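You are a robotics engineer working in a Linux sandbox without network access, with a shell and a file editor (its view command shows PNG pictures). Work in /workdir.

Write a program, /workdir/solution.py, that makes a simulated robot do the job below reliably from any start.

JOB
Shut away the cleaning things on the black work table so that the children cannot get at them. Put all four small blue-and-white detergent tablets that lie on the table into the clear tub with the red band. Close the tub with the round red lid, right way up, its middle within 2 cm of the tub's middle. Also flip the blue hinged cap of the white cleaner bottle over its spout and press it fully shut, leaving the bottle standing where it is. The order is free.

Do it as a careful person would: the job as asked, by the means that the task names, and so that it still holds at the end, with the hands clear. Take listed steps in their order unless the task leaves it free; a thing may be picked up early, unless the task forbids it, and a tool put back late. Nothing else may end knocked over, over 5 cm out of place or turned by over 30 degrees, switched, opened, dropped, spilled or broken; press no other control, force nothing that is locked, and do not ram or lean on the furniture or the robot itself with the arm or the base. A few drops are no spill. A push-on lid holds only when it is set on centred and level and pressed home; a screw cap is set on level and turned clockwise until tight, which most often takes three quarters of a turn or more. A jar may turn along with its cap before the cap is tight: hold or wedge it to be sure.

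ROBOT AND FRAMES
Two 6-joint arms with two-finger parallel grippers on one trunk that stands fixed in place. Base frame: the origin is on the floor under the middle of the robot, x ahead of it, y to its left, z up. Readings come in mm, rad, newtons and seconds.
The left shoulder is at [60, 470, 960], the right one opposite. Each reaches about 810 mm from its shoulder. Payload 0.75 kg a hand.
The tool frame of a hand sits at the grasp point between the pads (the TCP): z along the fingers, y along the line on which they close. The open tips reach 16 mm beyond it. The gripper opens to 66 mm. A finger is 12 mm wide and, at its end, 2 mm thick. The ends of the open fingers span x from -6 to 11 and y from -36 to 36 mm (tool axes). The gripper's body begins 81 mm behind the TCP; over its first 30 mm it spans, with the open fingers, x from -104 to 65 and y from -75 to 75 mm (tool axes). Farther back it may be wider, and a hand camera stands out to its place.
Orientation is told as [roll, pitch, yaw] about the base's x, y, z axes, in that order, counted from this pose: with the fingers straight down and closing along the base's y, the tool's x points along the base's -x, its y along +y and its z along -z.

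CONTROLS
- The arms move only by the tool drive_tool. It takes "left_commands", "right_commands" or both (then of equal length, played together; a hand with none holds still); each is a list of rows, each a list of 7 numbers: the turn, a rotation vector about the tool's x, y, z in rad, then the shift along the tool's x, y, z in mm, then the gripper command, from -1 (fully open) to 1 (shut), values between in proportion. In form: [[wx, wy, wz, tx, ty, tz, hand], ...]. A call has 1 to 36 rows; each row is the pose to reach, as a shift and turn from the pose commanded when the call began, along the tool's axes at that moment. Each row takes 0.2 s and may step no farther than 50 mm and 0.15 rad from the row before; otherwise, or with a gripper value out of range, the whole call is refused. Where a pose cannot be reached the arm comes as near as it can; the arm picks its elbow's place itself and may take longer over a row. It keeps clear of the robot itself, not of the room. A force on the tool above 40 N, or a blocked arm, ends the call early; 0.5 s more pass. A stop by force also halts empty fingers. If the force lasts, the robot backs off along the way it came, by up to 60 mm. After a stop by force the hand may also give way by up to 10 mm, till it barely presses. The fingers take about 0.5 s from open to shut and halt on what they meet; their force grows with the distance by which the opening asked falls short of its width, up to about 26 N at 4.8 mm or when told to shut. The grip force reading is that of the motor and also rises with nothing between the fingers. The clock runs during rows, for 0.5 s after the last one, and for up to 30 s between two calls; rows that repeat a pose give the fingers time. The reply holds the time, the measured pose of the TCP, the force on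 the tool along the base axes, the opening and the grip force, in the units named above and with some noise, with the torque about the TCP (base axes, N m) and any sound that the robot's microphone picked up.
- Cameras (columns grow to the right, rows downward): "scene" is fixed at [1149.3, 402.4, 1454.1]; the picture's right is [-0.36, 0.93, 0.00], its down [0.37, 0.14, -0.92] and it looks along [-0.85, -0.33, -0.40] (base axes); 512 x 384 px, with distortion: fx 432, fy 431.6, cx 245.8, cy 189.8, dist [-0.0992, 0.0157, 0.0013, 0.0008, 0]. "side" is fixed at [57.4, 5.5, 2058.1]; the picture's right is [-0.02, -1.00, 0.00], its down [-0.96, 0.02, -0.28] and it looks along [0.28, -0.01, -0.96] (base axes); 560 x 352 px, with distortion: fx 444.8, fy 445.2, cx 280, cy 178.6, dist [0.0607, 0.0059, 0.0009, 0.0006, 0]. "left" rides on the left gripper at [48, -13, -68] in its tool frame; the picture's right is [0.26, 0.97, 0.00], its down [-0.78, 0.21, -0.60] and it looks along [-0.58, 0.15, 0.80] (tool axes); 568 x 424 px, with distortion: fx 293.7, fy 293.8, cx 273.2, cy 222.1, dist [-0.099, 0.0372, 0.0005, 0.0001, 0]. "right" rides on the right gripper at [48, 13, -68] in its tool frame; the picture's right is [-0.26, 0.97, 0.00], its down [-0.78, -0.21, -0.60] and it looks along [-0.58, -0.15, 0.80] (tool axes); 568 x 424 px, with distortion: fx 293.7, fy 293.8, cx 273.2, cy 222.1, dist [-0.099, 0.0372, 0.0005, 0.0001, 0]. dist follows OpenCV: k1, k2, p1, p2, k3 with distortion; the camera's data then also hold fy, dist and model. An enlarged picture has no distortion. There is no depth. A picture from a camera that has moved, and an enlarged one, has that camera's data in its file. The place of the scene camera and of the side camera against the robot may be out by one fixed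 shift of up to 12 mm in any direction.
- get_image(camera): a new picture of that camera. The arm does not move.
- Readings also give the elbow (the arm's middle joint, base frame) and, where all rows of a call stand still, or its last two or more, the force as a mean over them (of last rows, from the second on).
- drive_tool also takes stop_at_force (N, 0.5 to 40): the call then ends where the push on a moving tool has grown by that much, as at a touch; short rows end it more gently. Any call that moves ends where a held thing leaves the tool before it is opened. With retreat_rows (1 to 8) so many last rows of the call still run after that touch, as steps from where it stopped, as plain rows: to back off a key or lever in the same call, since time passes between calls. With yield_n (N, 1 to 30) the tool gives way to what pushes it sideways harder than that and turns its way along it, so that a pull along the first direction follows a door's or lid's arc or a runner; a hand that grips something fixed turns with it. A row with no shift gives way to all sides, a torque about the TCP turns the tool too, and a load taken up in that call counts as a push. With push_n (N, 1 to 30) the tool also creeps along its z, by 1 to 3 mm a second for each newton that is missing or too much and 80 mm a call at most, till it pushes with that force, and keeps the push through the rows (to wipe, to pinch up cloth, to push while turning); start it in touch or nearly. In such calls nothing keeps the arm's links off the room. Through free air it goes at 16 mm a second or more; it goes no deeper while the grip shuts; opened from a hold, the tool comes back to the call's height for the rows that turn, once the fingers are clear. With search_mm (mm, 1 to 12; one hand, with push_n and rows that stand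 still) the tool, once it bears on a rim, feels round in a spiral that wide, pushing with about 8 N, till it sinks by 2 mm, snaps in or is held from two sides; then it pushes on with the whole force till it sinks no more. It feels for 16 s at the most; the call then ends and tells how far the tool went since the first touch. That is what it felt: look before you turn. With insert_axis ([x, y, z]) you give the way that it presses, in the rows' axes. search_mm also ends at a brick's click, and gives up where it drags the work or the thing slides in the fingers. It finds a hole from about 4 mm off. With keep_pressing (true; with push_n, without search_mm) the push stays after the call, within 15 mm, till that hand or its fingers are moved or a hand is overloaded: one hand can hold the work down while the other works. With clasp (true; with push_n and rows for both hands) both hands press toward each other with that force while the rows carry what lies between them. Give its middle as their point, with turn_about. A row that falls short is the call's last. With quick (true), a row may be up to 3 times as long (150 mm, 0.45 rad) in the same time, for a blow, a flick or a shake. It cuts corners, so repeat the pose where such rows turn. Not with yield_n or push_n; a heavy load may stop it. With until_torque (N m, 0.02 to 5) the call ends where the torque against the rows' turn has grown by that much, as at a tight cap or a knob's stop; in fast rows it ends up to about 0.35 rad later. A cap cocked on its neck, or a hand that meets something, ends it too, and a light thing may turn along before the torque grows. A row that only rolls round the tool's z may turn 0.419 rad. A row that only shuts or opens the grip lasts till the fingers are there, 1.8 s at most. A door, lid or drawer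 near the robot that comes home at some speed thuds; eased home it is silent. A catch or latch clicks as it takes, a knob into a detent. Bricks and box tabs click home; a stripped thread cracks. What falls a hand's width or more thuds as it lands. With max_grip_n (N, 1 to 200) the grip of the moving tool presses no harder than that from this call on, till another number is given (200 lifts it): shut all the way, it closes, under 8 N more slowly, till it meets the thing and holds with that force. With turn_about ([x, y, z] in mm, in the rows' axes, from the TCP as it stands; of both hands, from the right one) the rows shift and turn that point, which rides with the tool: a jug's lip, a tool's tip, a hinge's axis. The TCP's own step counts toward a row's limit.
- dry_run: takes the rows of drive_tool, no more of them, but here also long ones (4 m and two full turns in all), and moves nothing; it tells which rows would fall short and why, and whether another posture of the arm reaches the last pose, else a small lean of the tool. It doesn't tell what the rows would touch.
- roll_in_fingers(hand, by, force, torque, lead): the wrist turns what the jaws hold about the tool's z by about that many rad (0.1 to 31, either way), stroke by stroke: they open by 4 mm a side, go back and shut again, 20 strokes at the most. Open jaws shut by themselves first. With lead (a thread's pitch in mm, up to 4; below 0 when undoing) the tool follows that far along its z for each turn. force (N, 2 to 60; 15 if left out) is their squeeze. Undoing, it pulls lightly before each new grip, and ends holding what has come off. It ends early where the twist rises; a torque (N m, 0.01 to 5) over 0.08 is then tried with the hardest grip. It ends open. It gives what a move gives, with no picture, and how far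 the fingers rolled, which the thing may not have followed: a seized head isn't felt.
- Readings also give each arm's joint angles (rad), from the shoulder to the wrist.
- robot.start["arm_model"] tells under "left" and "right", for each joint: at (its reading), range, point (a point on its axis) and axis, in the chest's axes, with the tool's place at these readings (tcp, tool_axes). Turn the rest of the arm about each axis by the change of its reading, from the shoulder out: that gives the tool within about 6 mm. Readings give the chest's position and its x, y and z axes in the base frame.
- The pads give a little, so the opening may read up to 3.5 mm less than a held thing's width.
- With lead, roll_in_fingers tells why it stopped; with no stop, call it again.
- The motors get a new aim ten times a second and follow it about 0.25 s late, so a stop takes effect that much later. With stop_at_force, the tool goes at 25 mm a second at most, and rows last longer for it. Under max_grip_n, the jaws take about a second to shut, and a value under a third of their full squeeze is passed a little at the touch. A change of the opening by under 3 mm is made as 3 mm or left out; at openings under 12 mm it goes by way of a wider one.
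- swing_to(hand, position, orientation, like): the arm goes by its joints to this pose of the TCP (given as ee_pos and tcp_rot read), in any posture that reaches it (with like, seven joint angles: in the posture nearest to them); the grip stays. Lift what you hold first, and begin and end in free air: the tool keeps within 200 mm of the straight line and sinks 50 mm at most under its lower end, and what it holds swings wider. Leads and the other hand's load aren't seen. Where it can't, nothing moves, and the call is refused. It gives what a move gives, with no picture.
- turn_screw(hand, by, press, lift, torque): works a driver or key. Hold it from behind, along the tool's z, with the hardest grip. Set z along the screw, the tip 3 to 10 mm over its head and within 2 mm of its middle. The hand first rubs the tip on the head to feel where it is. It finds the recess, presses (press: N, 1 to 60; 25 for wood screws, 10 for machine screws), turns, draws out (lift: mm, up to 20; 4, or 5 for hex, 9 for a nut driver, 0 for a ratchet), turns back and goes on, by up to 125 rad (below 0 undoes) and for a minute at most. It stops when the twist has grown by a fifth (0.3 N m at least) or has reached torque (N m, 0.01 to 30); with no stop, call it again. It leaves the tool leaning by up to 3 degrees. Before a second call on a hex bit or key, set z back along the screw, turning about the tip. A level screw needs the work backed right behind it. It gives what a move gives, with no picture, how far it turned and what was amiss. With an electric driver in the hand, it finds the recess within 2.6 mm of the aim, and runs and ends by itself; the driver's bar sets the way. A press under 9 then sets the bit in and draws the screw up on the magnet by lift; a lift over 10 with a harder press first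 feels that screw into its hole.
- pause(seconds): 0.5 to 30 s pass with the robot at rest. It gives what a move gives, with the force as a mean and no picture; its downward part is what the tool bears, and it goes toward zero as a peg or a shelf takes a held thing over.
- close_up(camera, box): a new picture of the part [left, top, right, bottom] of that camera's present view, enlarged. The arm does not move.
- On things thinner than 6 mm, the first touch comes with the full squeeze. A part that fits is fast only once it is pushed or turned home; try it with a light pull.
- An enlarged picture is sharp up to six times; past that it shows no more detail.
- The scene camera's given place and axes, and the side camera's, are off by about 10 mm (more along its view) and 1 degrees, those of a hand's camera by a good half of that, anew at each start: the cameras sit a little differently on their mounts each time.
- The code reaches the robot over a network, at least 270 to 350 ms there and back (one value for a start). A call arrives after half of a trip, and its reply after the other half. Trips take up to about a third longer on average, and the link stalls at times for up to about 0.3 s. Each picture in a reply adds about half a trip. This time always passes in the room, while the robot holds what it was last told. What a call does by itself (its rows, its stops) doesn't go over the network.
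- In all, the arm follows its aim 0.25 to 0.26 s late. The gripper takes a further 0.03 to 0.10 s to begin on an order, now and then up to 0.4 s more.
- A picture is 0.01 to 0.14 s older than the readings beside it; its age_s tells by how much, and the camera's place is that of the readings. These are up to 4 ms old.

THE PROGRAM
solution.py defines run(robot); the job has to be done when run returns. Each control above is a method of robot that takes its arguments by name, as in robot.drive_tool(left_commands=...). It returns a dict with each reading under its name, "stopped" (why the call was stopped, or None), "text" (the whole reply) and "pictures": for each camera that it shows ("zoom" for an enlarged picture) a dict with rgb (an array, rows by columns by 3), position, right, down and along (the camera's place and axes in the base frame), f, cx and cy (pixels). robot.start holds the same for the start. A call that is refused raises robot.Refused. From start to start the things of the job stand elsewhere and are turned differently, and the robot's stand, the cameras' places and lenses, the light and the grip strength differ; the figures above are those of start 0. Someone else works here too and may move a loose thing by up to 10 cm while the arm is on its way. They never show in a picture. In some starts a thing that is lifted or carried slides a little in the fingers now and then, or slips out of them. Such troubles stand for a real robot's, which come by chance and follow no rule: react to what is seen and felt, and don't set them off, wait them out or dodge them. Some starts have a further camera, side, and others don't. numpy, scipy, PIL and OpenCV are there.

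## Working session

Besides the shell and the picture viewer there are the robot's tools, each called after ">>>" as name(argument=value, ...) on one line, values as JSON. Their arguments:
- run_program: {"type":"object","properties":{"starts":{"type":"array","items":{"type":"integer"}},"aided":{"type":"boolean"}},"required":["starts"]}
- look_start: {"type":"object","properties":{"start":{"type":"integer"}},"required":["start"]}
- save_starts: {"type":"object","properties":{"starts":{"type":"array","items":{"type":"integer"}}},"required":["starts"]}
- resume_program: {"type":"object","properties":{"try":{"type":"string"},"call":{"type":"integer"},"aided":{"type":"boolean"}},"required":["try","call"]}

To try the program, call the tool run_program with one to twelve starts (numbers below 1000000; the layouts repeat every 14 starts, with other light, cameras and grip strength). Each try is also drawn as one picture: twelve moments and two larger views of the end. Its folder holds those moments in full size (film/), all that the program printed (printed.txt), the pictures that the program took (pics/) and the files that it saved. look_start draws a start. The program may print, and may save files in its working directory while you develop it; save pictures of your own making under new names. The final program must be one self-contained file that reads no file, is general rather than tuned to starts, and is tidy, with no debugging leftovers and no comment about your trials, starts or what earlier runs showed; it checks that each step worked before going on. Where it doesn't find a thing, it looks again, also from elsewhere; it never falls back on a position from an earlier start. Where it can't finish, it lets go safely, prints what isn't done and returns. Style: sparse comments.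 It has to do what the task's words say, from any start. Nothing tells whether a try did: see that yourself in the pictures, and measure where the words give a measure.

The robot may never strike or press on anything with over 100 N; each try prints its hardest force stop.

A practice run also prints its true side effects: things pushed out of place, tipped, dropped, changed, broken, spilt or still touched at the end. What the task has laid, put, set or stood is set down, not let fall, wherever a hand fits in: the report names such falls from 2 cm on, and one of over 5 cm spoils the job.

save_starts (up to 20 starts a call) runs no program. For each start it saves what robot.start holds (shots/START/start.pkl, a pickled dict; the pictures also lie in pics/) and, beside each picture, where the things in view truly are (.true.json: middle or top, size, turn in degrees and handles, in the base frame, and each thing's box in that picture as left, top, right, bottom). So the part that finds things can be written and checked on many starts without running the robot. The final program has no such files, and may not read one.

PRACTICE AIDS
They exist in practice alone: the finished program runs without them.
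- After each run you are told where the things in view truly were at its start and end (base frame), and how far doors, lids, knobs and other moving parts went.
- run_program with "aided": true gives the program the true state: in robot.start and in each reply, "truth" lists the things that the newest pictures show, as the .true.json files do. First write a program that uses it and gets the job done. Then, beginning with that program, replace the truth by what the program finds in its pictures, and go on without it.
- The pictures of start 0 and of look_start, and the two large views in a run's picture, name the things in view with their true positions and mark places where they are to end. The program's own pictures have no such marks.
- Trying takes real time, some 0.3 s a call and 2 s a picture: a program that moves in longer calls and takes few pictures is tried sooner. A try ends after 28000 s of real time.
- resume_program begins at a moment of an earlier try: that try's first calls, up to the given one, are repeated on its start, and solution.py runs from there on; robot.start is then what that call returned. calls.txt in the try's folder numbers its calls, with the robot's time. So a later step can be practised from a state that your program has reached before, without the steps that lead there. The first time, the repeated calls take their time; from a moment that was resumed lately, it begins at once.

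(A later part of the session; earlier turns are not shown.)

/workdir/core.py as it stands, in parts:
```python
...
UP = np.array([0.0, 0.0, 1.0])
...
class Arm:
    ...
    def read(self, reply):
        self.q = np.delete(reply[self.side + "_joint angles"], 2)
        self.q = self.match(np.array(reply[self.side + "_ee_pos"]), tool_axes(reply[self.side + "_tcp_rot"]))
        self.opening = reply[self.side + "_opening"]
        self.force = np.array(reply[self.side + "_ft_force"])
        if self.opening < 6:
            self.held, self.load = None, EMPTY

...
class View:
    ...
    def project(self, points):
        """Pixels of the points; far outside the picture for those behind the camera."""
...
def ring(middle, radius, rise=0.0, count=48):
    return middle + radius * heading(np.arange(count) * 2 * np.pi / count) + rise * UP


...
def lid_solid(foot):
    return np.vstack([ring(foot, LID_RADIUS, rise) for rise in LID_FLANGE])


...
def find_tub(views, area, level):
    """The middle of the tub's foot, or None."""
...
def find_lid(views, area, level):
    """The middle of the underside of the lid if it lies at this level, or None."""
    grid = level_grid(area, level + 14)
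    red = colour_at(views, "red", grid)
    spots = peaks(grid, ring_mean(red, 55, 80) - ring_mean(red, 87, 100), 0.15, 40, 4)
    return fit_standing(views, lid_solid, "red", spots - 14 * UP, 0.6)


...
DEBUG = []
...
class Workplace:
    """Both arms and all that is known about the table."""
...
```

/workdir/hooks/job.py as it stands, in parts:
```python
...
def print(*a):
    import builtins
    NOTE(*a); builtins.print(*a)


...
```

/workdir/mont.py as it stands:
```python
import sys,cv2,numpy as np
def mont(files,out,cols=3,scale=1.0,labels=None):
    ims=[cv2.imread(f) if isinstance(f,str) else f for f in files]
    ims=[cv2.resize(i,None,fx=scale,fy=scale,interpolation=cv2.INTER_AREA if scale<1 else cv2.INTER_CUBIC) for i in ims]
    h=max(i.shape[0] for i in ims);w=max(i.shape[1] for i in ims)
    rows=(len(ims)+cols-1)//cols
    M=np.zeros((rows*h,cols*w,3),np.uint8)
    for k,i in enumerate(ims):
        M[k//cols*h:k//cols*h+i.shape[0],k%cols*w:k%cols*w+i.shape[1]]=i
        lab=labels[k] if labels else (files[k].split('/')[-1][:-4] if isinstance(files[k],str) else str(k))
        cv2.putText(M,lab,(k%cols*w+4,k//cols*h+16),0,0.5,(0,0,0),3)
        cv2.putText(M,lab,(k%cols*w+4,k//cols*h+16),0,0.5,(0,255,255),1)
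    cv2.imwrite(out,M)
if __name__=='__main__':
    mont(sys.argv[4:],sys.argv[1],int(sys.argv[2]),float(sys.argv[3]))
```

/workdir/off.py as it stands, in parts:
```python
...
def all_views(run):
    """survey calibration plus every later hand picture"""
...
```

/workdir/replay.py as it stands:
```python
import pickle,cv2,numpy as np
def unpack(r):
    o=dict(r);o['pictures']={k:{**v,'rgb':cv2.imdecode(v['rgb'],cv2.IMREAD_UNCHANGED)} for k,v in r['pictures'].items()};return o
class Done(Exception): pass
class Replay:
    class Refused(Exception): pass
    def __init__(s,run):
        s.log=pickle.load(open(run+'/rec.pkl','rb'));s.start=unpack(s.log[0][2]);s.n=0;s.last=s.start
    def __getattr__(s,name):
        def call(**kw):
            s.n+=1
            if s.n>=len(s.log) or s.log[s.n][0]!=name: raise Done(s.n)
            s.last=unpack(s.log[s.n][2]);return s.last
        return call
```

>>> run_program(starts=[28,29,30,31,32,33,34,35], aided=true)

```text
start 28: the program ran to its end; ended at 836 s after 369 calls; force stops 0; side effects: none; picture: runs/021_start28/film.png
truly, at the start (base frame, mm): detergent tablet middle [339.0, -39.0, 936.0], turned -159.0 degrees; detergent tub middle [519.0, 75.0, 966.0], turned -99.0 degrees; detergent tablet middle [323.0, 107.0, 936.0], turned -94.0 degrees; detergent tablet middle [603.0, 237.0, 936.0], turned -112.0 degrees; detergent tablet middle [380.0, -87.0, 936.0], turned 4.0 degrees; red tub lid middle [407.0, 359.0, 937.0], turned 120.0 degrees; cream cleaner flip lid middle [530.0, -70.0, 1142.0], turned to 150.0 degrees (shut 0.0, open 150.0); brass pestle middle [575.0, 635.0, 998.0], turned -90.0 degrees; sour cherry middle [593.0, 401.0, 942.0], turned -90.0 degrees; sour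 cherry middle [593.0, 378.0, 942.0], turned -90.0 degrees; saucer middle [605.0, 390.0, 937.0], turned -90.0 degrees; sour cherry middle [616.0, 401.0, 942.0], turned -90.0 degrees; side plate middle [620.0, -455.0, 937.0], turned -90.0 degrees; sour cherry middle [616.0, 378.0, 942.0], turned -90.0 degrees; brass mortar middle [640.0, 540.0, 964.0], turned -90.0 degrees; pomegranate half middle [650.0, -294.0, 947.0], turned -90.0 degrees
truly, at the end (base frame, mm): detergent tablet middle [549.0, 72.0, 940.0], turned -53.0 degrees; detergent tub middle [520.0, 74.0, 966.0], turned -98.0 degrees; detergent tablet middle [533.0, 47.0, 940.0], turned 118.0 degrees; detergent tablet middle [553.0, 75.0, 956.0], turned 139.0 degrees; detergent tablet middle [540.0, 46.0, 956.0], turned -61.0 degrees; red tub lid middle [521.0, 74.0, 1011.0], turned 120.0 degrees; cream cleaner flip lid middle [490.0, -70.0, 1138.0], turned to -0.0 degrees (shut 0.0, open 150.0); brass pestle middle [575.0, 635.0, 998.0], turned -90.0 degrees; sour cherry middle [593.0, 401.0, 942.0], turned -90.0 degrees; sour cherry middle [593.0, 378.0, 942.0], turned -90.0 degrees; saucer middle [605.0, 390.0, 937.0], turned -90.0 degrees; sour cherry middle [616.0, 401.0, 942.0], turned -90.0 degrees; side plate middle [620.0, -455.0, 937.0], turned -90.0 degrees; sour cherry middle [616.0, 378.0, 942.0], turned -90.0 degrees; brass mortar middle [640.0, 540.0, 964.0], turned -90.0 degrees; pomegranate half middle [650.0, -294.0, 947.0], turned -90.0 degrees
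truly, parts that move: cream cleaner flip lid turns from 0 (shut) to 150 (open) degrees: 150 at the start, -0 to 150 on the way, -0 at the end; cherry stoner plunger slides from 0 (shut) to 22 (open) mm: -0 at the start, -0 to -0 on the way, -0 at the end; press lever turns from 0 (shut) to 62 (open) degrees: 0 at the start, 0 to 0 on the way, 0 at the end
Setback: the lid is not on the middle of the tub.
Setback: the lid is not on the middle of the tub.
Setback: the lid is not on the middle of the tub.
Setback: the lid is not on the middle of the tub.
Setback: the lid is not on the middle of the tub.
Not done: the tub is not closed.

start 29: the program ran to its end; ended at 901 s after 379 calls; force stops 0; side effects: none; picture: runs/021_start29/film.png
truly, at the start (base frame, mm): detergent tablet middle [432.0, -164.0, 936.0], turned 155.0 degrees; detergent tub middle [501.0, -31.0, 966.0], turned 175.0 degrees; detergent tablet middle [397.0, -94.0, 936.0], turned -58.0 degrees; detergent tablet middle [525.0, 204.0, 936.0], turned -54.0 degrees; detergent tablet middle [344.0, -289.0, 936.0], turned -21.0 degrees; red tub lid middle [360.0, 224.0, 937.0], turned 131.0 degrees; cream cleaner flip lid middle [530.0, -170.0, 1142.0], turned to 150.0 degrees (shut 0.0, open 150.0); brass pestle middle [575.0, 535.0, 998.0], turned -90.0 degrees; cream cleaner middle [490.0, -170.0, 1031.0], turned -90.0 degrees; brass mortar middle [640.0, 440.0, 964.0], turned -90.0 degrees; side plate middle [620.0, -555.0, 937.0], turned -90.0 degrees; sour cherry middle [593.0, 301.0, 942.0], turned -90.0 degrees; sour cherry middle [593.0, 278.0, 942.0], turned -90.0 degrees; tea glass middle [580.0, -240.0, 969.0], turned -90.0 degrees; pomegranate half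 middle [650.0, -394.0, 947.0], turned -90.0 degrees; saucer middle [605.0, 290.0, 937.0], turned -90.0 degrees
truly, at the end (base frame, mm): detergent tablet middle [518.0, 0.0, 946.0], turned 123.0 degrees; detergent tub middle [501.0, -30.0, 966.0], turned 174.0 degrees; detergent tablet middle [525.0, -36.0, 956.0], turned -86.0 degrees; detergent tablet middle [496.0, 3.0, 952.0], turned -23.0 degrees; detergent tablet middle [527.0, -36.0, 940.0], turned -176.0 degrees; red tub lid middle [314.0, 282.0, 937.0], turned 130.0 degrees; cream cleaner flip lid middle [490.0, -170.0, 1138.0], turned to 0.0 degrees (shut 0.0, open 150.0); brass pestle middle [575.0, 535.0, 998.0], turned -90.0 degrees; cream cleaner middle [490.0, -170.0, 1031.0], turned -90.0 degrees; brass mortar middle [640.0, 440.0, 964.0], turned -90.0 degrees; sour cherry middle [593.0, 301.0, 942.0], turned -90.0 degrees; side plate middle [620.0, -555.0, 937.0], turned -90.0 degrees; sour cherry middle [593.0, 278.0, 942.0], turned -90.0 degrees; tea glass middle [580.0, -240.0, 969.0], turned -90.0 degrees; pomegranate half middle [650.0, -394.0, 947.0], turned -90.0 degrees; saucer middle [605.0, 290.0, 937.0], turned -90.0 degrees
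truly, parts that move: cream cleaner flip lid turns from 0 (shut) to 150 (open) degrees: 150 at the start, 0 to 150 on the way, 0 at the end; cherry stoner plunger slides from 0 (shut) to 22 (open) mm: -0 at the start, -0 to -0 on the way, -0 at the end; press lever turns from 0 (shut) to 62 (open) degrees: 0 at the start, 0 to 0 on the way, 0 at the end
Setback: the lid is not where it was.
Setback: the lid is not where it was.
Setback: the lid is not where it was.
Setback: the lid is not where it was.
Setback: the lid is not where it was.
Not done: the tub is not closed.

start 30: the program ran to its end; ended at 820 s after 371 calls; force stops 0; side effects: none; picture: runs/021_start30/film.png
truly, at the start (base frame, mm): detergent tablet middle [259.0, 123.0, 936.0], turned 147.0 degrees; detergent tub middle [498.0, 149.0, 966.0], turned -14.0 degrees; detergent tablet middle [288.0, 178.0, 936.0], turned 70.0 degrees; detergent tablet middle [493.0, 335.0, 936.0], turned -114.0 degrees; detergent tablet middle [270.0, -29.0, 936.0], turned -123.0 degrees; red tub lid middle [311.0, 328.0, 937.0], turned -96.0 degrees; cream cleaner flip lid middle [480.0, -20.0, 1142.0], turned to 150.0 degrees (shut 0.0, open 150.0); sour cherry middle [543.0, 451.0, 942.0], turned -90.0 degrees; sour cherry middle [543.0, 428.0, 942.0], turned -90.0 degrees; saucer middle [555.0, 440.0, 937.0], turned -90.0 degrees; sour cherry middle [566.0, 451.0, 942.0], turned -90.0 degrees; sour cherry middle [566.0, 428.0, 942.0], turned -90.0 degrees; side plate middle [570.0, -405.0, 937.0], turned -90.0 degrees; brass mortar middle [590.0, 590.0, 964.0], turned -90.0 degrees; cherry stoner plunger middle [680.0, 430.0, 1071.0], slid to -0.0 (shut 0.0, open 22.0);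 pomegranate half middle [600.0, -244.0, 947.0], turned -90.0 degrees
truly, at the end (base frame, mm): detergent tablet middle [482.0, 143.0, 956.0], turned -7.0 degrees; detergent tub middle [499.0, 149.0, 966.0], turned -14.0 degrees; detergent tablet middle [481.0, 143.0, 940.0], turned 173.0 degrees; detergent tablet middle [522.0, 156.0, 940.0], turned 2.0 degrees; detergent tablet middle [527.0, 154.0, 956.0], turned 4.0 degrees; red tub lid middle [499.0, 149.0, 1011.0], turned -96.0 degrees; cream cleaner flip lid middle [440.0, -20.0, 1138.0], turned to 0.0 degrees (shut 0.0, open 150.0); sour cherry middle [543.0, 451.0, 942.0], turned -90.0 degrees; sour cherry middle [543.0, 428.0, 942.0], turned -90.0 degrees; saucer middle [555.0, 440.0, 937.0], turned -90.0 degrees; sour cherry middle [566.0, 451.0, 942.0], turned -90.0 degrees; sour cherry middle [566.0, 428.0, 942.0], turned -90.0 degrees; side plate middle [570.0, -405.0, 937.0], turned -90.0 degrees; brass mortar middle [590.0, 590.0, 964.0], turned -90.0 degrees; cherry stoner plunger middle [680.0, 430.0, 1071.0], slid to -0.0 (shut 0.0, open 22.0); pomegranate half middle [600.0, -244.0, 947.0], turned -90.0 degrees
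truly, parts that move: cream cleaner flip lid turns from 0 (shut) to 150 (open) degrees: 150 at the start, 0 to 150 on the way, 0 at the end; cherry stoner plunger slides from 0 (shut) to 22 (open) mm: -0 at the start, -0 to -0 on the way, -0 at the end; press lever turns from 0 (shut) to 62 (open) degrees: 0 at the start, 0 to 0 on the way, 0 at the end
Setback: the lid is not on the middle of the tub.
Setback: the lid is not on the middle of the tub.
Setback: the lid is not on the middle of the tub.
Setback: the lid is not on the middle of the tub.
Setback: the lid is not on the middle of the tub.
Not done: the tub is not closed.

start 31: the program ran to its end; ended at 885 s after 370 calls; force stops 2, the hardest at 40 N; side effects: none; picture: runs/021_start31/film.png
truly, at the start (base frame, mm): detergent tablet middle [402.0, 17.0, 936.0], turned 44.0 degrees; detergent tub middle [589.0, 80.0, 966.0], turned 82.0 degrees; detergent tablet middle [475.0, 67.0, 936.0], turned -12.0 degrees; detergent tablet middle [651.0, 242.0, 936.0], turned 143.0 degrees; detergent tablet middle [358.0, -114.0, 936.0], turned 174.0 degrees; red tub lid middle [437.0, 313.0, 937.0], turned -156.0 degrees; cream cleaner flip lid middle [580.0, -70.0, 1142.0], turned to 150.0 degrees (shut 0.0, open 150.0); brass pestle middle [625.0, 635.0, 998.0], turned -90.0 degrees; sour cherry middle [643.0, 401.0, 942.0], turned -90.0 degrees; sour cherry middle [643.0, 378.0, 942.0], turned -90.0 degrees; saucer middle [655.0, 390.0, 937.0], turned -90.0 degrees; sour cherry middle [666.0, 401.0, 942.0], turned -90.0 degrees; sour cherry middle [666.0, 378.0, 942.0], turned -90.0 degrees; side plate middle [670.0, -455.0, 937.0], turned -90.0 degrees; brass mortar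 middle [690.0, 540.0, 964.0], turned -90.0 degrees
truly, at the end (base frame, mm): detergent tablet middle [593.0, 78.0, 974.0], turned -35.0 degrees; detergent tub middle [589.0, 81.0, 966.0], turned 82.0 degrees; detergent tablet middle [619.0, 69.0, 940.0], turned -17.0 degrees; detergent tablet middle [620.0, 67.0, 956.0], turned 161.0 degrees; detergent tablet middle [586.0, 87.0, 949.0], turned -42.0 degrees; red tub lid middle [364.0, 285.0, 937.0], turned -157.0 degrees; cream cleaner flip lid middle [540.0, -70.0, 1138.0], turned to -0.0 degrees (shut 0.0, open 150.0); sour cherry middle [643.0, 401.0, 942.0], turned -90.0 degrees; sour cherry middle [643.0, 378.0, 942.0], turned -90.0 degrees; saucer middle [655.0, 390.0, 937.0], turned -90.0 degrees; sour cherry middle [666.0, 401.0, 942.0], turned -90.0 degrees; sour cherry middle [666.0, 378.0, 942.0], turned -90.0 degrees; side plate middle [670.0, -455.0, 937.0], turned -90.0 degrees; brass mortar middle [690.0, 540.0, 964.0], turned -90.0 degrees
truly, parts that move: cream cleaner flip lid turns from 0 (shut) to 150 (open) degrees: 150 at the start, -0 to 150 on the way, -0 at the end; cherry stoner plunger slides from 0 (shut) to 22 (open) mm: -0 at the start, -0 to -0 on the way, -0 at the end; press lever turns from 0 (shut) to 62 (open) degrees: 0 at the start, 0 to 0 on the way, 0 at the end
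Setback: the lid is not where it was.
Setback: the lid is not where it was.
Setback: the lid is not where it was.
Setback: the lid is not where it was.
Setback: the lid is not where it was.
Not done: the tub is not closed.

start 32: the program ran to its end; ended at 841 s after 358 calls; force stops 0; side effects: none; picture: runs/021_start32/film.png
truly, at the start (base frame, mm): detergent tablet middle [368.0, -15.0, 936.0], turned -119.0 degrees; detergent tub middle [487.0, 122.0, 966.0], turned -87.0 degrees; detergent tablet middle [285.0, 162.0, 936.0], turned -95.0 degrees; detergent tablet middle [505.0, 256.0, 936.0], turned -49.0 degrees; detergent tablet middle [245.0, -111.0, 936.0], turned -107.0 degrees; red tub lid middle [372.0, 353.0, 937.0], turned 8.0 degrees; cream cleaner flip lid middle [480.0, -70.0, 1142.0], turned to 150.0 degrees (shut 0.0, open 150.0); brass pestle middle [525.0, 635.0, 998.0], turned -90.0 degrees; sour cherry middle [543.0, 401.0, 942.0], turned -90.0 degrees; sour cherry middle [543.0, 378.0, 942.0], turned -90.0 degrees; saucer middle [555.0, 390.0, 937.0], turned -90.0 degrees; side plate middle [570.0, -455.0, 937.0], turned -90.0 degrees; sour cherry middle [566.0, 401.0, 942.0], turned -90.0 degrees; sour cherry middle [566.0, 378.0, 942.0], turned -90.0 degrees; brass mortar middle [590.0, 540.0, 964.0], turned -90.0 degrees; cherry stoner plunger middle [680.0, 380.0, 1071.0], slid to -0.0 (shut 0.0, open 22.0)
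truly, at the end (base frame, mm): detergent tablet middle [517.0, 140.0, 940.0], turned -38.0 degrees; detergent tub middle [487.0, 122.0, 966.0], turned -87.0 degrees; detergent tablet middle [501.0, 104.0, 940.0], turned 52.0 degrees; detergent tablet middle [482.0, 132.0, 940.0], turned 130.0 degrees; detergent tablet middle [502.0, 96.0, 956.0], turned -78.0 degrees; red tub lid middle [262.0, 293.0, 937.0], turned 9.0 degrees; cream cleaner flip lid middle [440.0, -70.0, 1138.0], turned to 0.0 degrees (shut 0.0, open 150.0); brass pestle middle [525.0, 635.0, 998.0], turned -90.0 degrees; sour cherry middle [543.0, 401.0, 942.0], turned -90.0 degrees; sour cherry middle [543.0, 378.0, 942.0], turned -90.0 degrees; saucer middle [555.0, 390.0, 937.0], turned -90.0 degrees; sour cherry middle [566.0, 401.0, 942.0], turned -90.0 degrees; side plate middle [570.0, -455.0, 937.0], turned -90.0 degrees; sour cherry middle [566.0, 378.0, 942.0], turned -90.0 degrees; brass mortar middle [590.0, 540.0, 964.0], turned -90.0 degrees; cherry stoner plunger middle [680.0, 380.0, 1071.0], slid to -0.0 (shut 0.0, open 22.0)
truly, parts that move: cream cleaner flip lid turns from 0 (shut) to 150 (open) degrees: 150 at the start, 0 to 150 on the way, 0 at the end; cherry stoner plunger slides from 0 (shut) to 22 (open) mm: -0 at the start, -0 to -0 on the way, -0 at the end; press lever turns from 0 (shut) to 62 (open) degrees: 0 at the start, 0 to 0 on the way, 0 at the end
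Setback: the lid is not where it was.
Setback: the lid is not where it was.
Setback: the lid is not where it was.
Setback: the lid is not where it was.
Setback: the lid is not where it was.
Not done: the tub is not closed.

start 33: the program ran to its end; ended at 857 s after 374 calls; force stops 0; side effects: none; picture: runs/021_start33/film.png
truly, at the start (base frame, mm): detergent tablet middle [243.0, 68.0, 936.0], turned 107.0 degrees; detergent tub middle [502.0, 65.0, 966.0], turned -178.0 degrees; detergent tablet middle [238.0, 127.0, 936.0], turned -47.0 degrees; detergent tablet middle [495.0, 192.0, 936.0], turned -6.0 degrees; detergent tablet middle [333.0, -75.0, 936.0], turned 159.0 degrees; red tub lid middle [330.0, 259.0, 937.0], turned -179.0 degrees; cream cleaner flip lid middle [480.0, -70.0, 1142.0], turned to 150.0 degrees (shut 0.0, open 150.0); brass pestle middle [525.0, 635.0, 998.0], turned -90.0 degrees; sour cherry middle [543.0, 401.0, 942.0], turned -90.0 degrees; sour cherry middle [543.0, 378.0, 942.0], turned -90.0 degrees; saucer middle [555.0, 390.0, 937.0], turned -90.0 degrees; sour cherry middle [566.0, 401.0, 942.0], turned -90.0 degrees; side plate middle [570.0, -455.0, 937.0], turned -90.0 degrees; sour cherry middle [566.0, 378.0, 942.0], turned -90.0 degrees; brass mortar middle [590.0, 540.0, 964.0], turned -90.0 degrees; cherry stoner plunger middle [680.0, 380.0, 1071.0], slid to -0.0 (shut 0.0, open 22.0)
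truly, at the end (base frame, mm): detergent tablet middle [514.0, 37.0, 940.0], turned -61.0 degrees; detergent tub middle [502.0, 65.0, 966.0], turned -178.0 degrees; detergent tablet middle [508.0, 42.0, 956.0], turned 119.0 degrees; detergent tablet middle [533.0, 71.0, 940.0], turned 116.0 degrees; detergent tablet middle [534.0, 72.0, 956.0], turned -154.0 degrees; red tub lid middle [502.0, 64.0, 1011.0], turned -178.0 degrees; cream cleaner flip lid middle [440.0, -70.0, 1138.0], turned to 0.0 degrees (shut 0.0, open 150.0); sour cherry middle [543.0, 401.0, 942.0], turned -90.0 degrees; sour cherry middle [543.0, 378.0, 942.0], turned -90.0 degrees; saucer middle [555.0, 390.0, 937.0], turned -90.0 degrees; side plate middle [570.0, -455.0, 937.0], turned -90.0 degrees; sour cherry middle [566.0, 401.0, 942.0], turned -90.0 degrees; sour cherry middle [566.0, 378.0, 942.0], turned -90.0 degrees; brass mortar middle [590.0, 540.0, 964.0], turned -90.0 degrees; cherry stoner plunger middle [680.0, 380.0, 1071.0], slid to -0.0 (shut 0.0, open 22.0); pomegranate half middle [600.0, -294.0, 947.0], turned -90.0 degrees
truly, parts that move: cream cleaner flip lid turns from 0 (shut) to 150 (open) degrees: 150 at the start, 0 to 150 on the way, 0 at the end; cherry stoner plunger slides from 0 (shut) to 22 (open) mm: -0 at the start, -0 to -0 on the way, -0 at the end; press lever turns from 0 (shut) to 62 (open) degrees: 0 at the start, 0 to 0 on the way, 0 at the end
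Setback: the lid is not where it was.
Setback: the lid is not where it was.
Setback: the lid is not on the middle of the tub.
Setback: the lid is not on the middle of the tub.
Setback: the lid is not on the middle of the tub.
Not done: the tub is not closed.

start 34: the program ran to its end; ended at 910 s after 385 calls; force stops 0; side effects: none; picture: runs/021_start34/film.png
truly, at the start (base frame, mm): detergent tablet middle [345.0, 175.0, 936.0], turned -29.0 degrees; detergent tub middle [520.0, 140.0, 966.0], turned -90.0 degrees; detergent tablet middle [415.0, 172.0, 936.0], turned -77.0 degrees; detergent tablet middle [542.0, 251.0, 936.0], turned -111.0 degrees; detergent tablet middle [376.0, -145.0, 936.0], turned -2.0 degrees; red tub lid middle [372.0, 424.0, 937.0], turned 18.0 degrees; cream cleaner flip lid middle [530.0, -20.0, 1142.0], turned to 150.0 degrees (shut 0.0, open 150.0); sour cherry middle [593.0, 451.0, 942.0], turned -90.0 degrees; sour cherry middle [593.0, 428.0, 942.0], turned -90.0 degrees; saucer middle [605.0, 440.0, 937.0], turned -90.0 degrees; sour cherry middle [616.0, 451.0, 942.0], turned -90.0 degrees; sour cherry middle [616.0, 428.0, 942.0], turned -90.0 degrees; brass pestle middle [575.0, 685.0, 998.0], turned -90.0 degrees; side plate middle [620.0, -405.0, 937.0], turned -90.0 degrees; brass mortar middle [640.0, 590.0, 964.0], turned -90.0 degrees; cherry stoner plunger middle [730.0, 430.0, 1071.0], slid to -0.0 (shut 0.0, open 22.0)
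truly, at the end (base frame, mm): detergent tablet middle [550.0, 136.0, 940.0], turned 165.0 degrees; detergent tub middle [520.0, 140.0, 966.0], turned -90.0 degrees; detergent tablet middle [550.0, 135.0, 956.0], turned -106.0 degrees; detergent tablet middle [509.0, 121.0, 940.0], turned 13.0 degrees; detergent tablet middle [509.0, 124.0, 956.0], turned 85.0 degrees; red tub lid middle [315.0, 353.0, 937.0], turned 17.0 degrees; cream cleaner flip lid middle [490.0, -20.0, 1138.0], turned to -0.0 degrees (shut 0.0, open 150.0); sour cherry middle [593.0, 451.0, 942.0], turned -90.0 degrees; sour cherry middle [593.0, 428.0, 942.0], turned -90.0 degrees; saucer middle [605.0, 440.0, 937.0], turned -90.0 degrees; sour cherry middle [616.0, 451.0, 942.0], turned -90.0 degrees; sour cherry middle [616.0, 428.0, 942.0], turned -90.0 degrees; brass pestle middle [575.0, 685.0, 998.0], turned -90.0 degrees; side plate middle [620.0, -405.0, 937.0], turned -90.0 degrees; brass mortar middle [640.0, 590.0, 964.0], turned -90.0 degrees; cherry stoner plunger middle [730.0, 430.0, 1071.0], slid to -0.0 (shut 0.0, open 22.0)
truly, parts that move: cream cleaner flip lid turns from 0 (shut) to 150 (open) degrees: 150 at the start, -0 to 150 on the way, -0 at the end; cherry stoner plunger slides from 0 (shut) to 22 (open) mm: -0 at the start, -0 to -0 on the way, -0 at the end; press lever turns from 0 (shut) to 62 (open) degrees: 0 at the start, 0 to 0 on the way, 0 at the end
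Setback: the lid is not where it was.
Setback: the lid is not where it was.
Setback: the lid is not where it was.
Setback: the lid is not where it was.
Setback: the lid is not where it was.
Not done: the tub is not closed.

start 35: the program ran to its end; ended at 889 s after 362 calls; force stops 0; side effects: none; picture: runs/021_start35/film.png
truly, at the start (base frame, mm): detergent tablet middle [399.0, 51.0, 936.0], turned 152.0 degrees; detergent tub middle [524.0, 172.0, 966.0], turned 23.0 degrees; detergent tablet middle [400.0, 110.0, 936.0], turned 145.0 degrees; detergent tablet middle [548.0, 363.0, 936.0], turned -124.0 degrees; detergent tablet middle [453.0, -63.0, 936.0], turned 96.0 degrees; red tub lid middle [386.0, 420.0, 937.0], turned 131.0 degrees; cream cleaner flip lid middle [530.0, 30.0, 1142.0], turned to 150.0 degrees (shut 0.0, open 150.0); sour cherry middle [593.0, 478.0, 942.0], turned -90.0 degrees; sour cherry middle [593.0, 501.0, 942.0], turned -90.0 degrees; saucer middle [605.0, 490.0, 937.0], turned -90.0 degrees; sour cherry middle [616.0, 478.0, 942.0], turned -90.0 degrees; sour cherry middle [616.0, 501.0, 942.0], turned -90.0 degrees; side plate middle [620.0, -355.0, 937.0], turned -90.0 degrees; brass pestle middle [575.0, 735.0, 998.0], turned -90.0 degrees; brass mortar middle [640.0, 640.0, 964.0], turned -90.0 degrees; cherry stoner plunger middle [730.0, 480.0, 1071.0], slid to -0.0 (shut 0.0, open 22.0)
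truly, at the end (base frame, mm): detergent tablet middle [544.0, 198.0, 956.0], turned -153.0 degrees; detergent tub middle [525.0, 173.0, 966.0], turned 23.0 degrees; detergent tablet middle [544.0, 199.0, 940.0], turned -96.0 degrees; detergent tablet middle [537.0, 155.0, 940.0], turned 59.0 degrees; detergent tablet middle [538.0, 145.0, 956.0], turned 19.0 degrees; red tub lid middle [314.0, 334.0, 937.0], turned 130.0 degrees; cream cleaner flip lid middle [490.0, 30.0, 1138.0], turned to -0.0 degrees (shut 0.0, open 150.0); sour cherry middle [593.0, 478.0, 942.0], turned -90.0 degrees; sour cherry middle [593.0, 501.0, 942.0], turned -90.0 degrees; saucer middle [605.0, 490.0, 937.0], turned -90.0 degrees; sour cherry middle [616.0, 478.0, 942.0], turned -90.0 degrees; sour cherry middle [616.0, 501.0, 942.0], turned -90.0 degrees; side plate middle [620.0, -355.0, 937.0], turned -90.0 degrees; brass pestle middle [575.0, 735.0, 998.0], turned -90.0 degrees; brass mortar middle [640.0, 640.0, 964.0], turned -90.0 degrees; cherry stoner plunger middle [730.0, 480.0, 1071.0], slid to -0.0 (shut 0.0, open 22.0)
truly, parts that move: cream cleaner flip lid turns from 0 (shut) to 150 (open) degrees: 150 at the start, -0 to 150 on the way, -0 at the end; cherry stoner plunger slides from 0 (shut) to 22 (open) mm: -0 at the start, -0 to -0 on the way, -0 at the end; press lever turns from 0 (shut) to 62 (open) degrees: 0 at the start, 0 to 0 on the way, 0 at the end
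Setback: the lid is not where it was.
Setback: the lid is not where it was.
Setback: the lid is not where it was.
Setback: the lid is not where it was.
Setback: the lid is not where it was.
Not done: the tub is not closed.
```

```bash
cd /workdir && for k in 28 29 31 33; do echo == $k; grep -v "press\|picked" runs/021_start$k/notes.txt | head -22 | cut -c1-150; done; cat > t.py <<'EOF'
from off import *
from mont import mont
import re
ims=[];labs=[]
for k in (28,29,31,32):
    run='runs/021_start%d'%k
    arms,views,z,pts,truth=all_views(run)
    L=open(run+'/notes.txt').read().split('\n')
    ns=[int(l[:4]) for l in L if 'check lid' in l][:2]+[int(l[:4]) for l in L if 'over tub' in l or 'closed' in l[:14]][:2]
    for n in ns:
      for v in [v for v in views if v.n<n][-1-('closed' in [l for l in L if l.startswith('%4d'%n)][0]):]:
        im=v.rgb[...,::-1].copy()
        ims.append(im);labs.append('%d %d'%(k,n))
mont(ims[:12],'v/a.png',4,0.65,labs)
EOF
python3 t.py
```

```text
== 28
  49 cap [ 488.9  -70.  1135.1] -0.63 150.89 [0.8 0.8 0.5 0.5 0.7]
  54 ready [-0.5  1.3  0.6] 0.69 1.63
  61 cap [ 488.3  -70.3 1135.3] -0.63 11.74 [0.4 0.5 0.5 0.7 0.9]
  65 ready [ 0.8 -0.2 -0.5] 0.62 1.15
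  75 cap [ 488.7  -70.6 1135.1] -0.63 0.03 [0.6 0.7 0.7 0.5 1. ]
  91 packed 5 [ 13.3 -27.1   7.9] [ 12.6 -27.5   4. ] 1
 107 packed 10 [28.1 -0.7 14.4] [28.9 -2.   4. ] 1
 123 packed 4 [ 19.2 -29.   22.4] [ 20.  -29.2  20. ] 0
 141 packed 15 [30.1  1.1 34.6] [30.  1. 20.] 0
 144 check lid [-1.3 -0.4  0. ] 0.95 0.7
 154 check lid [-3.6  3.2  0.8] 0.86 0.73
 163 over tub None [517.9  72.8 929.7] [0.  0.2] 12.7
 172 closed None [0.1 1.7] [518.7  73.2 929.7] [0.3 2. ]
 172 Setback: the lid is not on the middle of the tub.
 222 closed None [0.  1.1] [517.8  73.5 929.7] [0.4 2. ]
 222 Setback: the lid is not on the middle of the tub.
 271 closed None [0. 1.] [518.6  72.8 929.7] [0.3 2. ]
 271 Setback: the lid is not on the middle of the tub.
 320 closed None [0.  1.3] [518.9  72.5 929.7] [0.3 2. ]
 320 Setback: the lid is not on the middle of the tub.
 369 closed None [0.  1.1] [518.8  72.7 929.7] [0.4 2. ]
 369 Setback: the lid is not on the middle of the tub.
== 29
  49 cap [ 487.5 -174.9 1131.7] -1.57 150.9 [0.8 0.8 0.5 0.4 0.7]
  54 ready [0.  1.6 0.8] 0.79 1.6
  61 cap [ 487.9 -174.7 1131.7] -1.57 21.33 [0.6 0.6 0.5 0.7 0.9]
  68 ready [ 0.1  0.4 -0.1] 0.64 1.22
  78 cap [ 487.3 -176.3 1132.1] -1.57 -1.07 [0.2 0.2 0.5 0.5 0.8]
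  93 packed 6 [27.  -6.1  9.2] [30.1 -5.5  4. ] 1
 108 packed 6 [24.4 -2.8 23.8] [23.  -5.3 20. ] 0
 123 packed 17 [18.1 31.6 20.2] [23.2 38.4  4. ] 1
 138 relay [330.9   1.5 929.8]
 154 packed 20 [-3.4 29.4 26.3] [-8.3 35.2  4. ] 1
 158 check lid [-0.3  0.8 -1. ] 0.91 0.73
 168 check lid [-11.7  -5.5  -1.6] 0.82 0.75
 169 Setback: the lid is not where it was.
 221 check lid [-12.7  -5.1  -1.5] 0.82 0.75
 222 Setback: the lid is not where it was.
 274 check lid [-13.3  -4.9  -1.6] 0.8 0.75
 275 Setback: the lid is not where it was.
 326 check lid [-10.6  -6.4  -1.3] 0.87 0.77
 327 Setback: the lid is not where it was.
 378 check lid [-10.5   0.1  -1.1] 0.79 0.7
 379 Setback: the lid is not where it was.
 380 Not done: the tub is not closed.
== 31
  49 cap [ 543.1  -60.9 1134.9] 0.61 150.4 [0.8 0.8 0.5 0.4 0.6]
  54 ready [-0.2 -0.4 -0. ] 0.73 1.53
  61 cap [ 542.4  -60.4 1135.7] 0.6 17.64 [0.3 0.4 0.6 0.6 0.8]
  65 ready [ 0.7 -0.6 -0.9] 0.6 1.13
  78 cap [ 542.5  -61.1 1135.9] 0.61 0.7 [0.3 0.3 0.5 0.5 0.9]
  94 packed 11 [ 29.5 -11.   14. ] [ 31.2 -11.4   4. ] 1
 113 packed 5 [ 30.  -13.3  25.5] [ 30.7 -13.6  20. ] 0
 128 packed 25 [ 2.5 -1.1 29.3] [-3.   5.8  4. ] 1
 144 packed 14 [ 0.4 -0.2 46.9] [ 0.1 -0.5 20. ] 0
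 147 check lid [0.1 1.3 0.1] 0.98 0.68
 157 check lid [-11.3   5.   -1. ] 0.55 0.67
 158 Setback: the lid is not where it was.
 211 check lid [-7.7  3.4 -1. ] 0.7 0.67
 212 Setback: the lid is not where it was.
 264 check lid [-11.5   5.4  -1.2] 0.59 0.65
 265 Setback: the lid is not where it was.
 317 check lid [-12.1   5.6  -1.3] 0.65 0.67
 318 Setback: the lid is not where it was.
 369 check lid [-13.    5.9  -1.4] 0.74 0.63
 370 Setback: the lid is not where it was.
 371 Not done: the tub is not closed.
== 33
  49 cap [ 442.   -69.6 1134. ] -1.12 150.38 [0.8 0.8 0.4 0.4 0.6]
  55 ready [-0.9  1.7  1.1] 0.63 1.67
  62 cap [ 441.5  -69.9 1134.6] -1.13 14.71 [0.3 0.4 0.4 0.6 0.9]
  64 ready [ 0.4 -0.3  0. ] 0.61 1.15
  77 cap [ 441.6  -70.3 1134.5] -1.13 -2.81 [0.6 0.7 0.7 0.5 0.9]
  94 packed 5 [ 11.4 -27.3   7.6] [ 11.4 -27.9   4. ] 0
 110 packed 5 [  6.4 -22.6  25.1] [  6.8 -23.1  20. ] 0
 125 packed 12 [29.8  6.1 15. ] [34.3  6.1  4. ] 1
 140 packed 7 [30.4  7.6 21.9] [30.2  7.6 20. ] 0
 143 check lid [-0.1  0.7 -0.1] 1.0 0.62
 153 check lid [-8.7  3.6 -0.9] 0.83 0.78
 154 Setback: the lid is not where it was.
 206 check lid [-11.6   6.3  -1.1] 0.89 0.73
 207 Setback: the lid is not where it was.
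 258 check lid [-2.5  1.6  0.2] 0.86 0.82
 267 over tub [501.3  64.1 929. ] [503.9  64.2 929. ] [1.  0.3] 13.0
 276 closed None [0.4 2. ] [503.8  64.  929. ] [0.4 2. ]
 276 Setback: the lid is not on the middle of the tub.
 325 closed None [0.  1.6] [504.   64.1 929. ] [0.4 2. ]
 325 Setback: the lid is not on the middle of the tub.
 374 closed None [0.  1.6] [503.9  64.2 929. ] [0.4 2. ]
 374 Setback: the lid is not on the middle of the tub.
cal time 4.2
cal time 4.3
cal time 4.1
cal time 4.2
```

View /workdir/v/a.png

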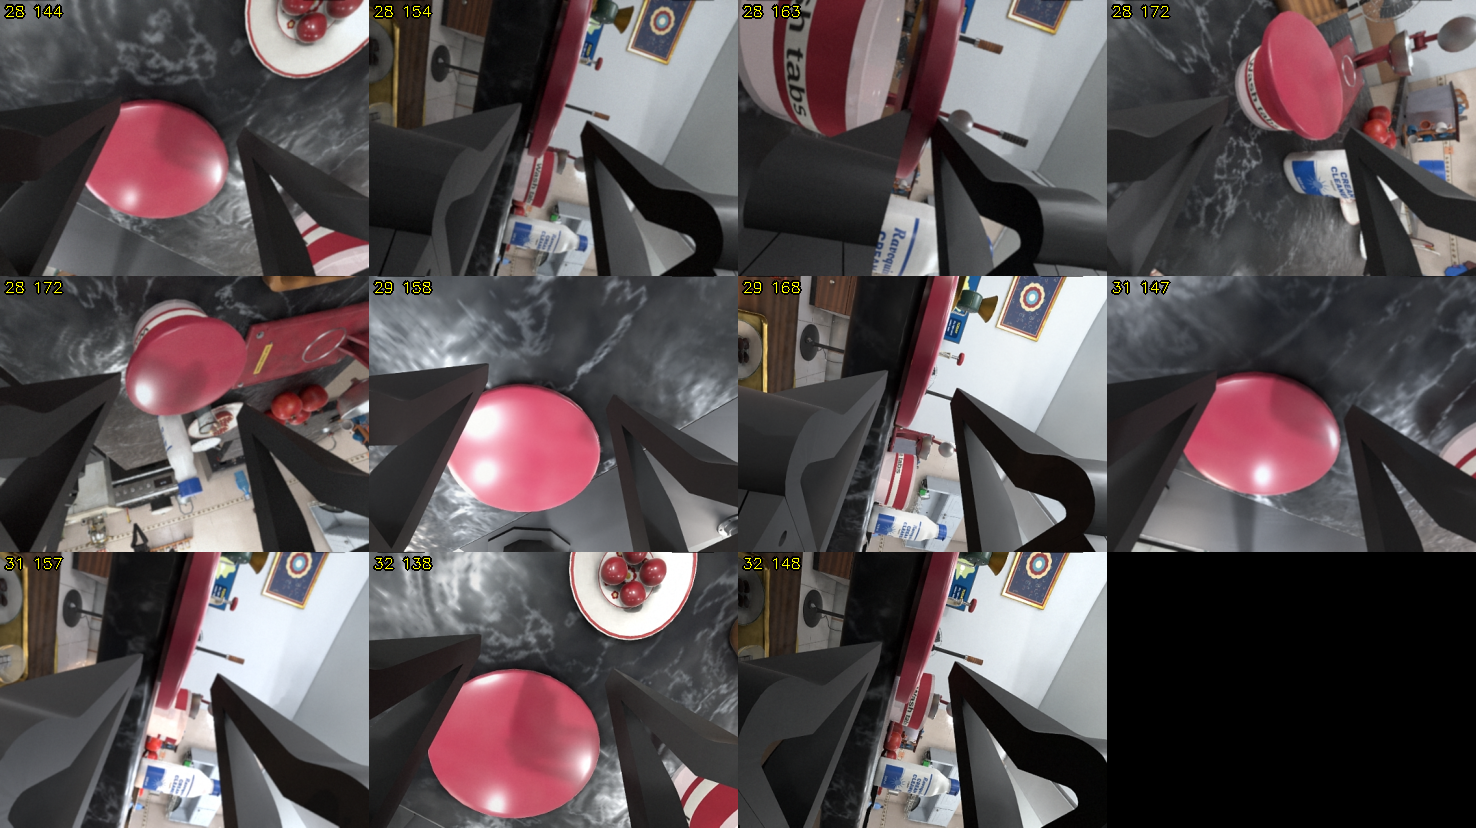

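```bash
cd /workdir && cat > t.py <<'EOF'
from off import *
from mont import mont
import re
ims=[];labs=[]
for k in (28,33):
    run='runs/021_start%d'%k
    arms,views,z,pts,truth=all_views(run)
    L=open(run+'/notes.txt').read().split('\n')
    n=[int(l[:4]) for l in L if 'check lid' in l][1]
    vs=[v for v in views if v.n<n]
    lid=find_lid([vs[-2]],Workplace.AREA,z);print(lid,core.DEBUG[-1])
    def draw(v,pts):
        im=cv2.resize(v.rgb[...,::-1],None,fx=2,fy=2,interpolation=cv2.INTER_CUBIC)
        for q in (v.project(pts)*2+0.5).astype(int): cv2.circle(im,tuple(map(int,q)),1,(0,255,0),-1)
        return im
    ims.append(draw(vs[-1],np.vstack([ring(lid,83,5,200),ring(lid,83,16,200)]))[:700,300:800]);labs.append(str(k))
    n=[int(l[:4]) for l in L if 'closed' in l[:14]][0]
    tub=find_tub(views[:20],Workplace.AREA,z)
    for v in [v for v in views if v.n<n][-2:]:
        c=(v.project(tub+60*UP)*2).astype(int);im=draw(v,np.vstack([lid_solid(tub+75*UP),ring(tub,59.5)]))
        ims.append(im[max(c[1]-300,0):c[1]+300,max(c[0]-250,0):c[0]+250]);labs.append(str(k))
mont(ims[:12],'v/a.png',3,1,labs)
EOF
python3 t.py
```

```text
[313.66 300.82 929.73] (array([313.66, 300.82, 930.77]), np.float64(1.0), 0.9333333333333333)
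cal time 4.5
[268.58 286.9  929.  ] (array([268.58, 286.9 , 929.22]), np.float64(1.0), 0.9666666666666667)
```

View /workdir/v/a.png

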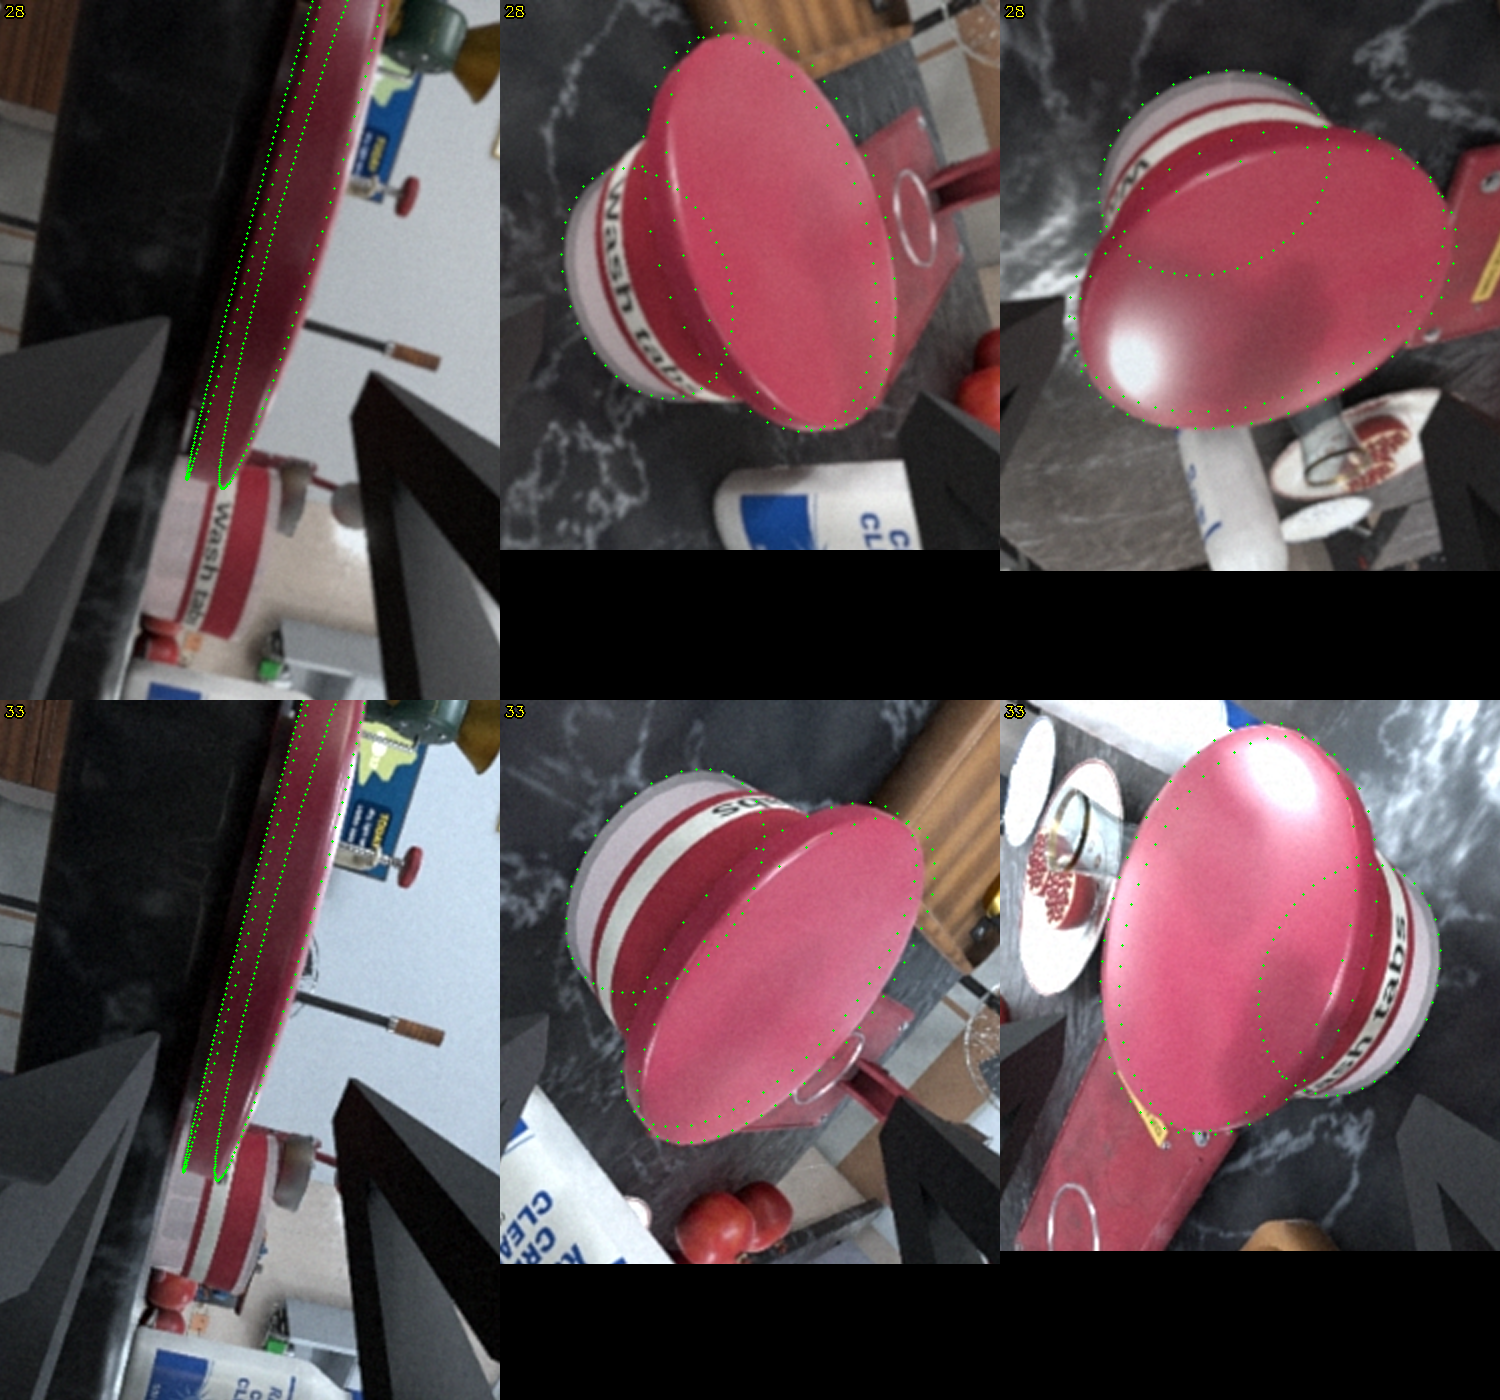

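```bash
cd /workdir && cat > t.py <<'EOF'
from off import *
from mont import mont
ims=[];labs=[]
for k in (28,30,33):
    R=Replay('runs/021_start%d'%k)
    for i,(n,kw,r) in enumerate(R.log):
        if kw.get('camera')=='scene':
            p=unpack(r)['pictures']['scene'];ims.append(p['rgb'][...,::-1]);labs.append(str(k));print(p['position'],p['f'])
            print([t for t in r['truth'] if t['name']=='red tub lid'])
    print([t for t in R.log[-1][2].get('truth',[]) if t['name']=='red tub lid'], [t for n,kw,r in R.log[-12:] for t in r.get('truth',[]) if t['name']=='red tub lid'][-1:])
for k in (29,31,32):
    p=Replay('runs/021_start%d'%k).start['pictures']['scene'];ims.append(p['rgb'][...,::-1]);labs.append(str(k));print(p['position'],p['f'])
mont(ims[:12],'v/a.png',3,1,labs)
EOF
python3 t.py
```

```text
[ 799.3 -746.9 1516.6] 481.5
[{'name': 'red tub lid', 'centre': [519.0, 74.0, 1030.0], 'size': [166.0, 166.0, 19.0], 'yaw': 120.0, 'tilt': 6, 'foot_top_z': [1010.0, 1050.0], 'handles': [[519.0, 74.0, 1032.0]]}]
[{'name': 'red tub lid', 'centre': [521.0, 74.0, 1011.0], 'size': [166.0, 166.0, 19.0], 'yaw': 120.0, 'tilt': 2, 'foot_top_z': [997.0, 1025.0], 'handles': [[521.0, 74.0, 1014.0]]}] [{'name': 'red tub lid', 'centre': [521.0, 74.0, 1011.0], 'size': [166.0, 166.0, 19.0], 'yaw': 120.0, 'tilt': 2, 'foot_top_z': [997.0, 1025.0], 'handles': [[521.0, 74.0, 1014.0]]}]
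[ 685.2  774.2 1415.8] 379.4
[{'name': 'red tub lid', 'centre': [499.0, 149.0, 1028.0], 'size': [166.0, 166.0, 19.0], 'yaw': -96.0, 'tilt': 6, 'foot_top_z': [1008.0, 1048.0], 'handles': [[499.0, 149.0, 1030.0]]}]
[{'name': 'red tub lid', 'centre': [499.0, 149.0, 1011.0], 'size': [166.0, 166.0, 19.0], 'yaw': -96.0, 'tilt': 2, 'foot_top_z': [999.0, 1023.0], 'handles': [[499.0, 149.0, 1013.0]]}] [{'name': 'red tub lid', 'centre': [499.0, 149.0, 1011.0], 'size': [166.0, 166.0, 19.0], 'yaw': -96.0, 'tilt': 2, 'foot_top_z': [999.0, 1023.0], 'handles': [[499.0, 149.0, 1013.0]]}]
[ 648.2  770.8 1422.8] 429.7
[{'name': 'red tub lid', 'centre': [502.0, 65.0, 1031.0], 'size': [166.0, 166.0, 19.0], 'yaw': -177.0, 'tilt': 5, 'foot_top_z': [1014.0, 1049.0], 'handles': [[502.0, 65.0, 1034.0]]}]
[{'name': 'red tub lid', 'centre': [502.0, 64.0, 1011.0], 'size': [166.0, 166.0, 19.0], 'yaw': -178.0, 'tilt': 2, 'foot_top_z': [997.0, 1025.0], 'handles': [[502.0, 64.0, 1014.0]]}] [{'name': 'red tub lid', 'centre': [502.0, 64.0, 1011.0], 'size': [166.0, 166.0, 19.0], 'yaw': -178.0, 'tilt': 2, 'foot_top_z': [997.0, 1025.0], 'handles': [[502.0, 64.0, 1014.0]]}]
[ 805.1 -714.8 1423.2] 462.0
[ 469.2  840.7 1475. ] 360.8
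[1098.6  252.7 1489.9] 389.4
```

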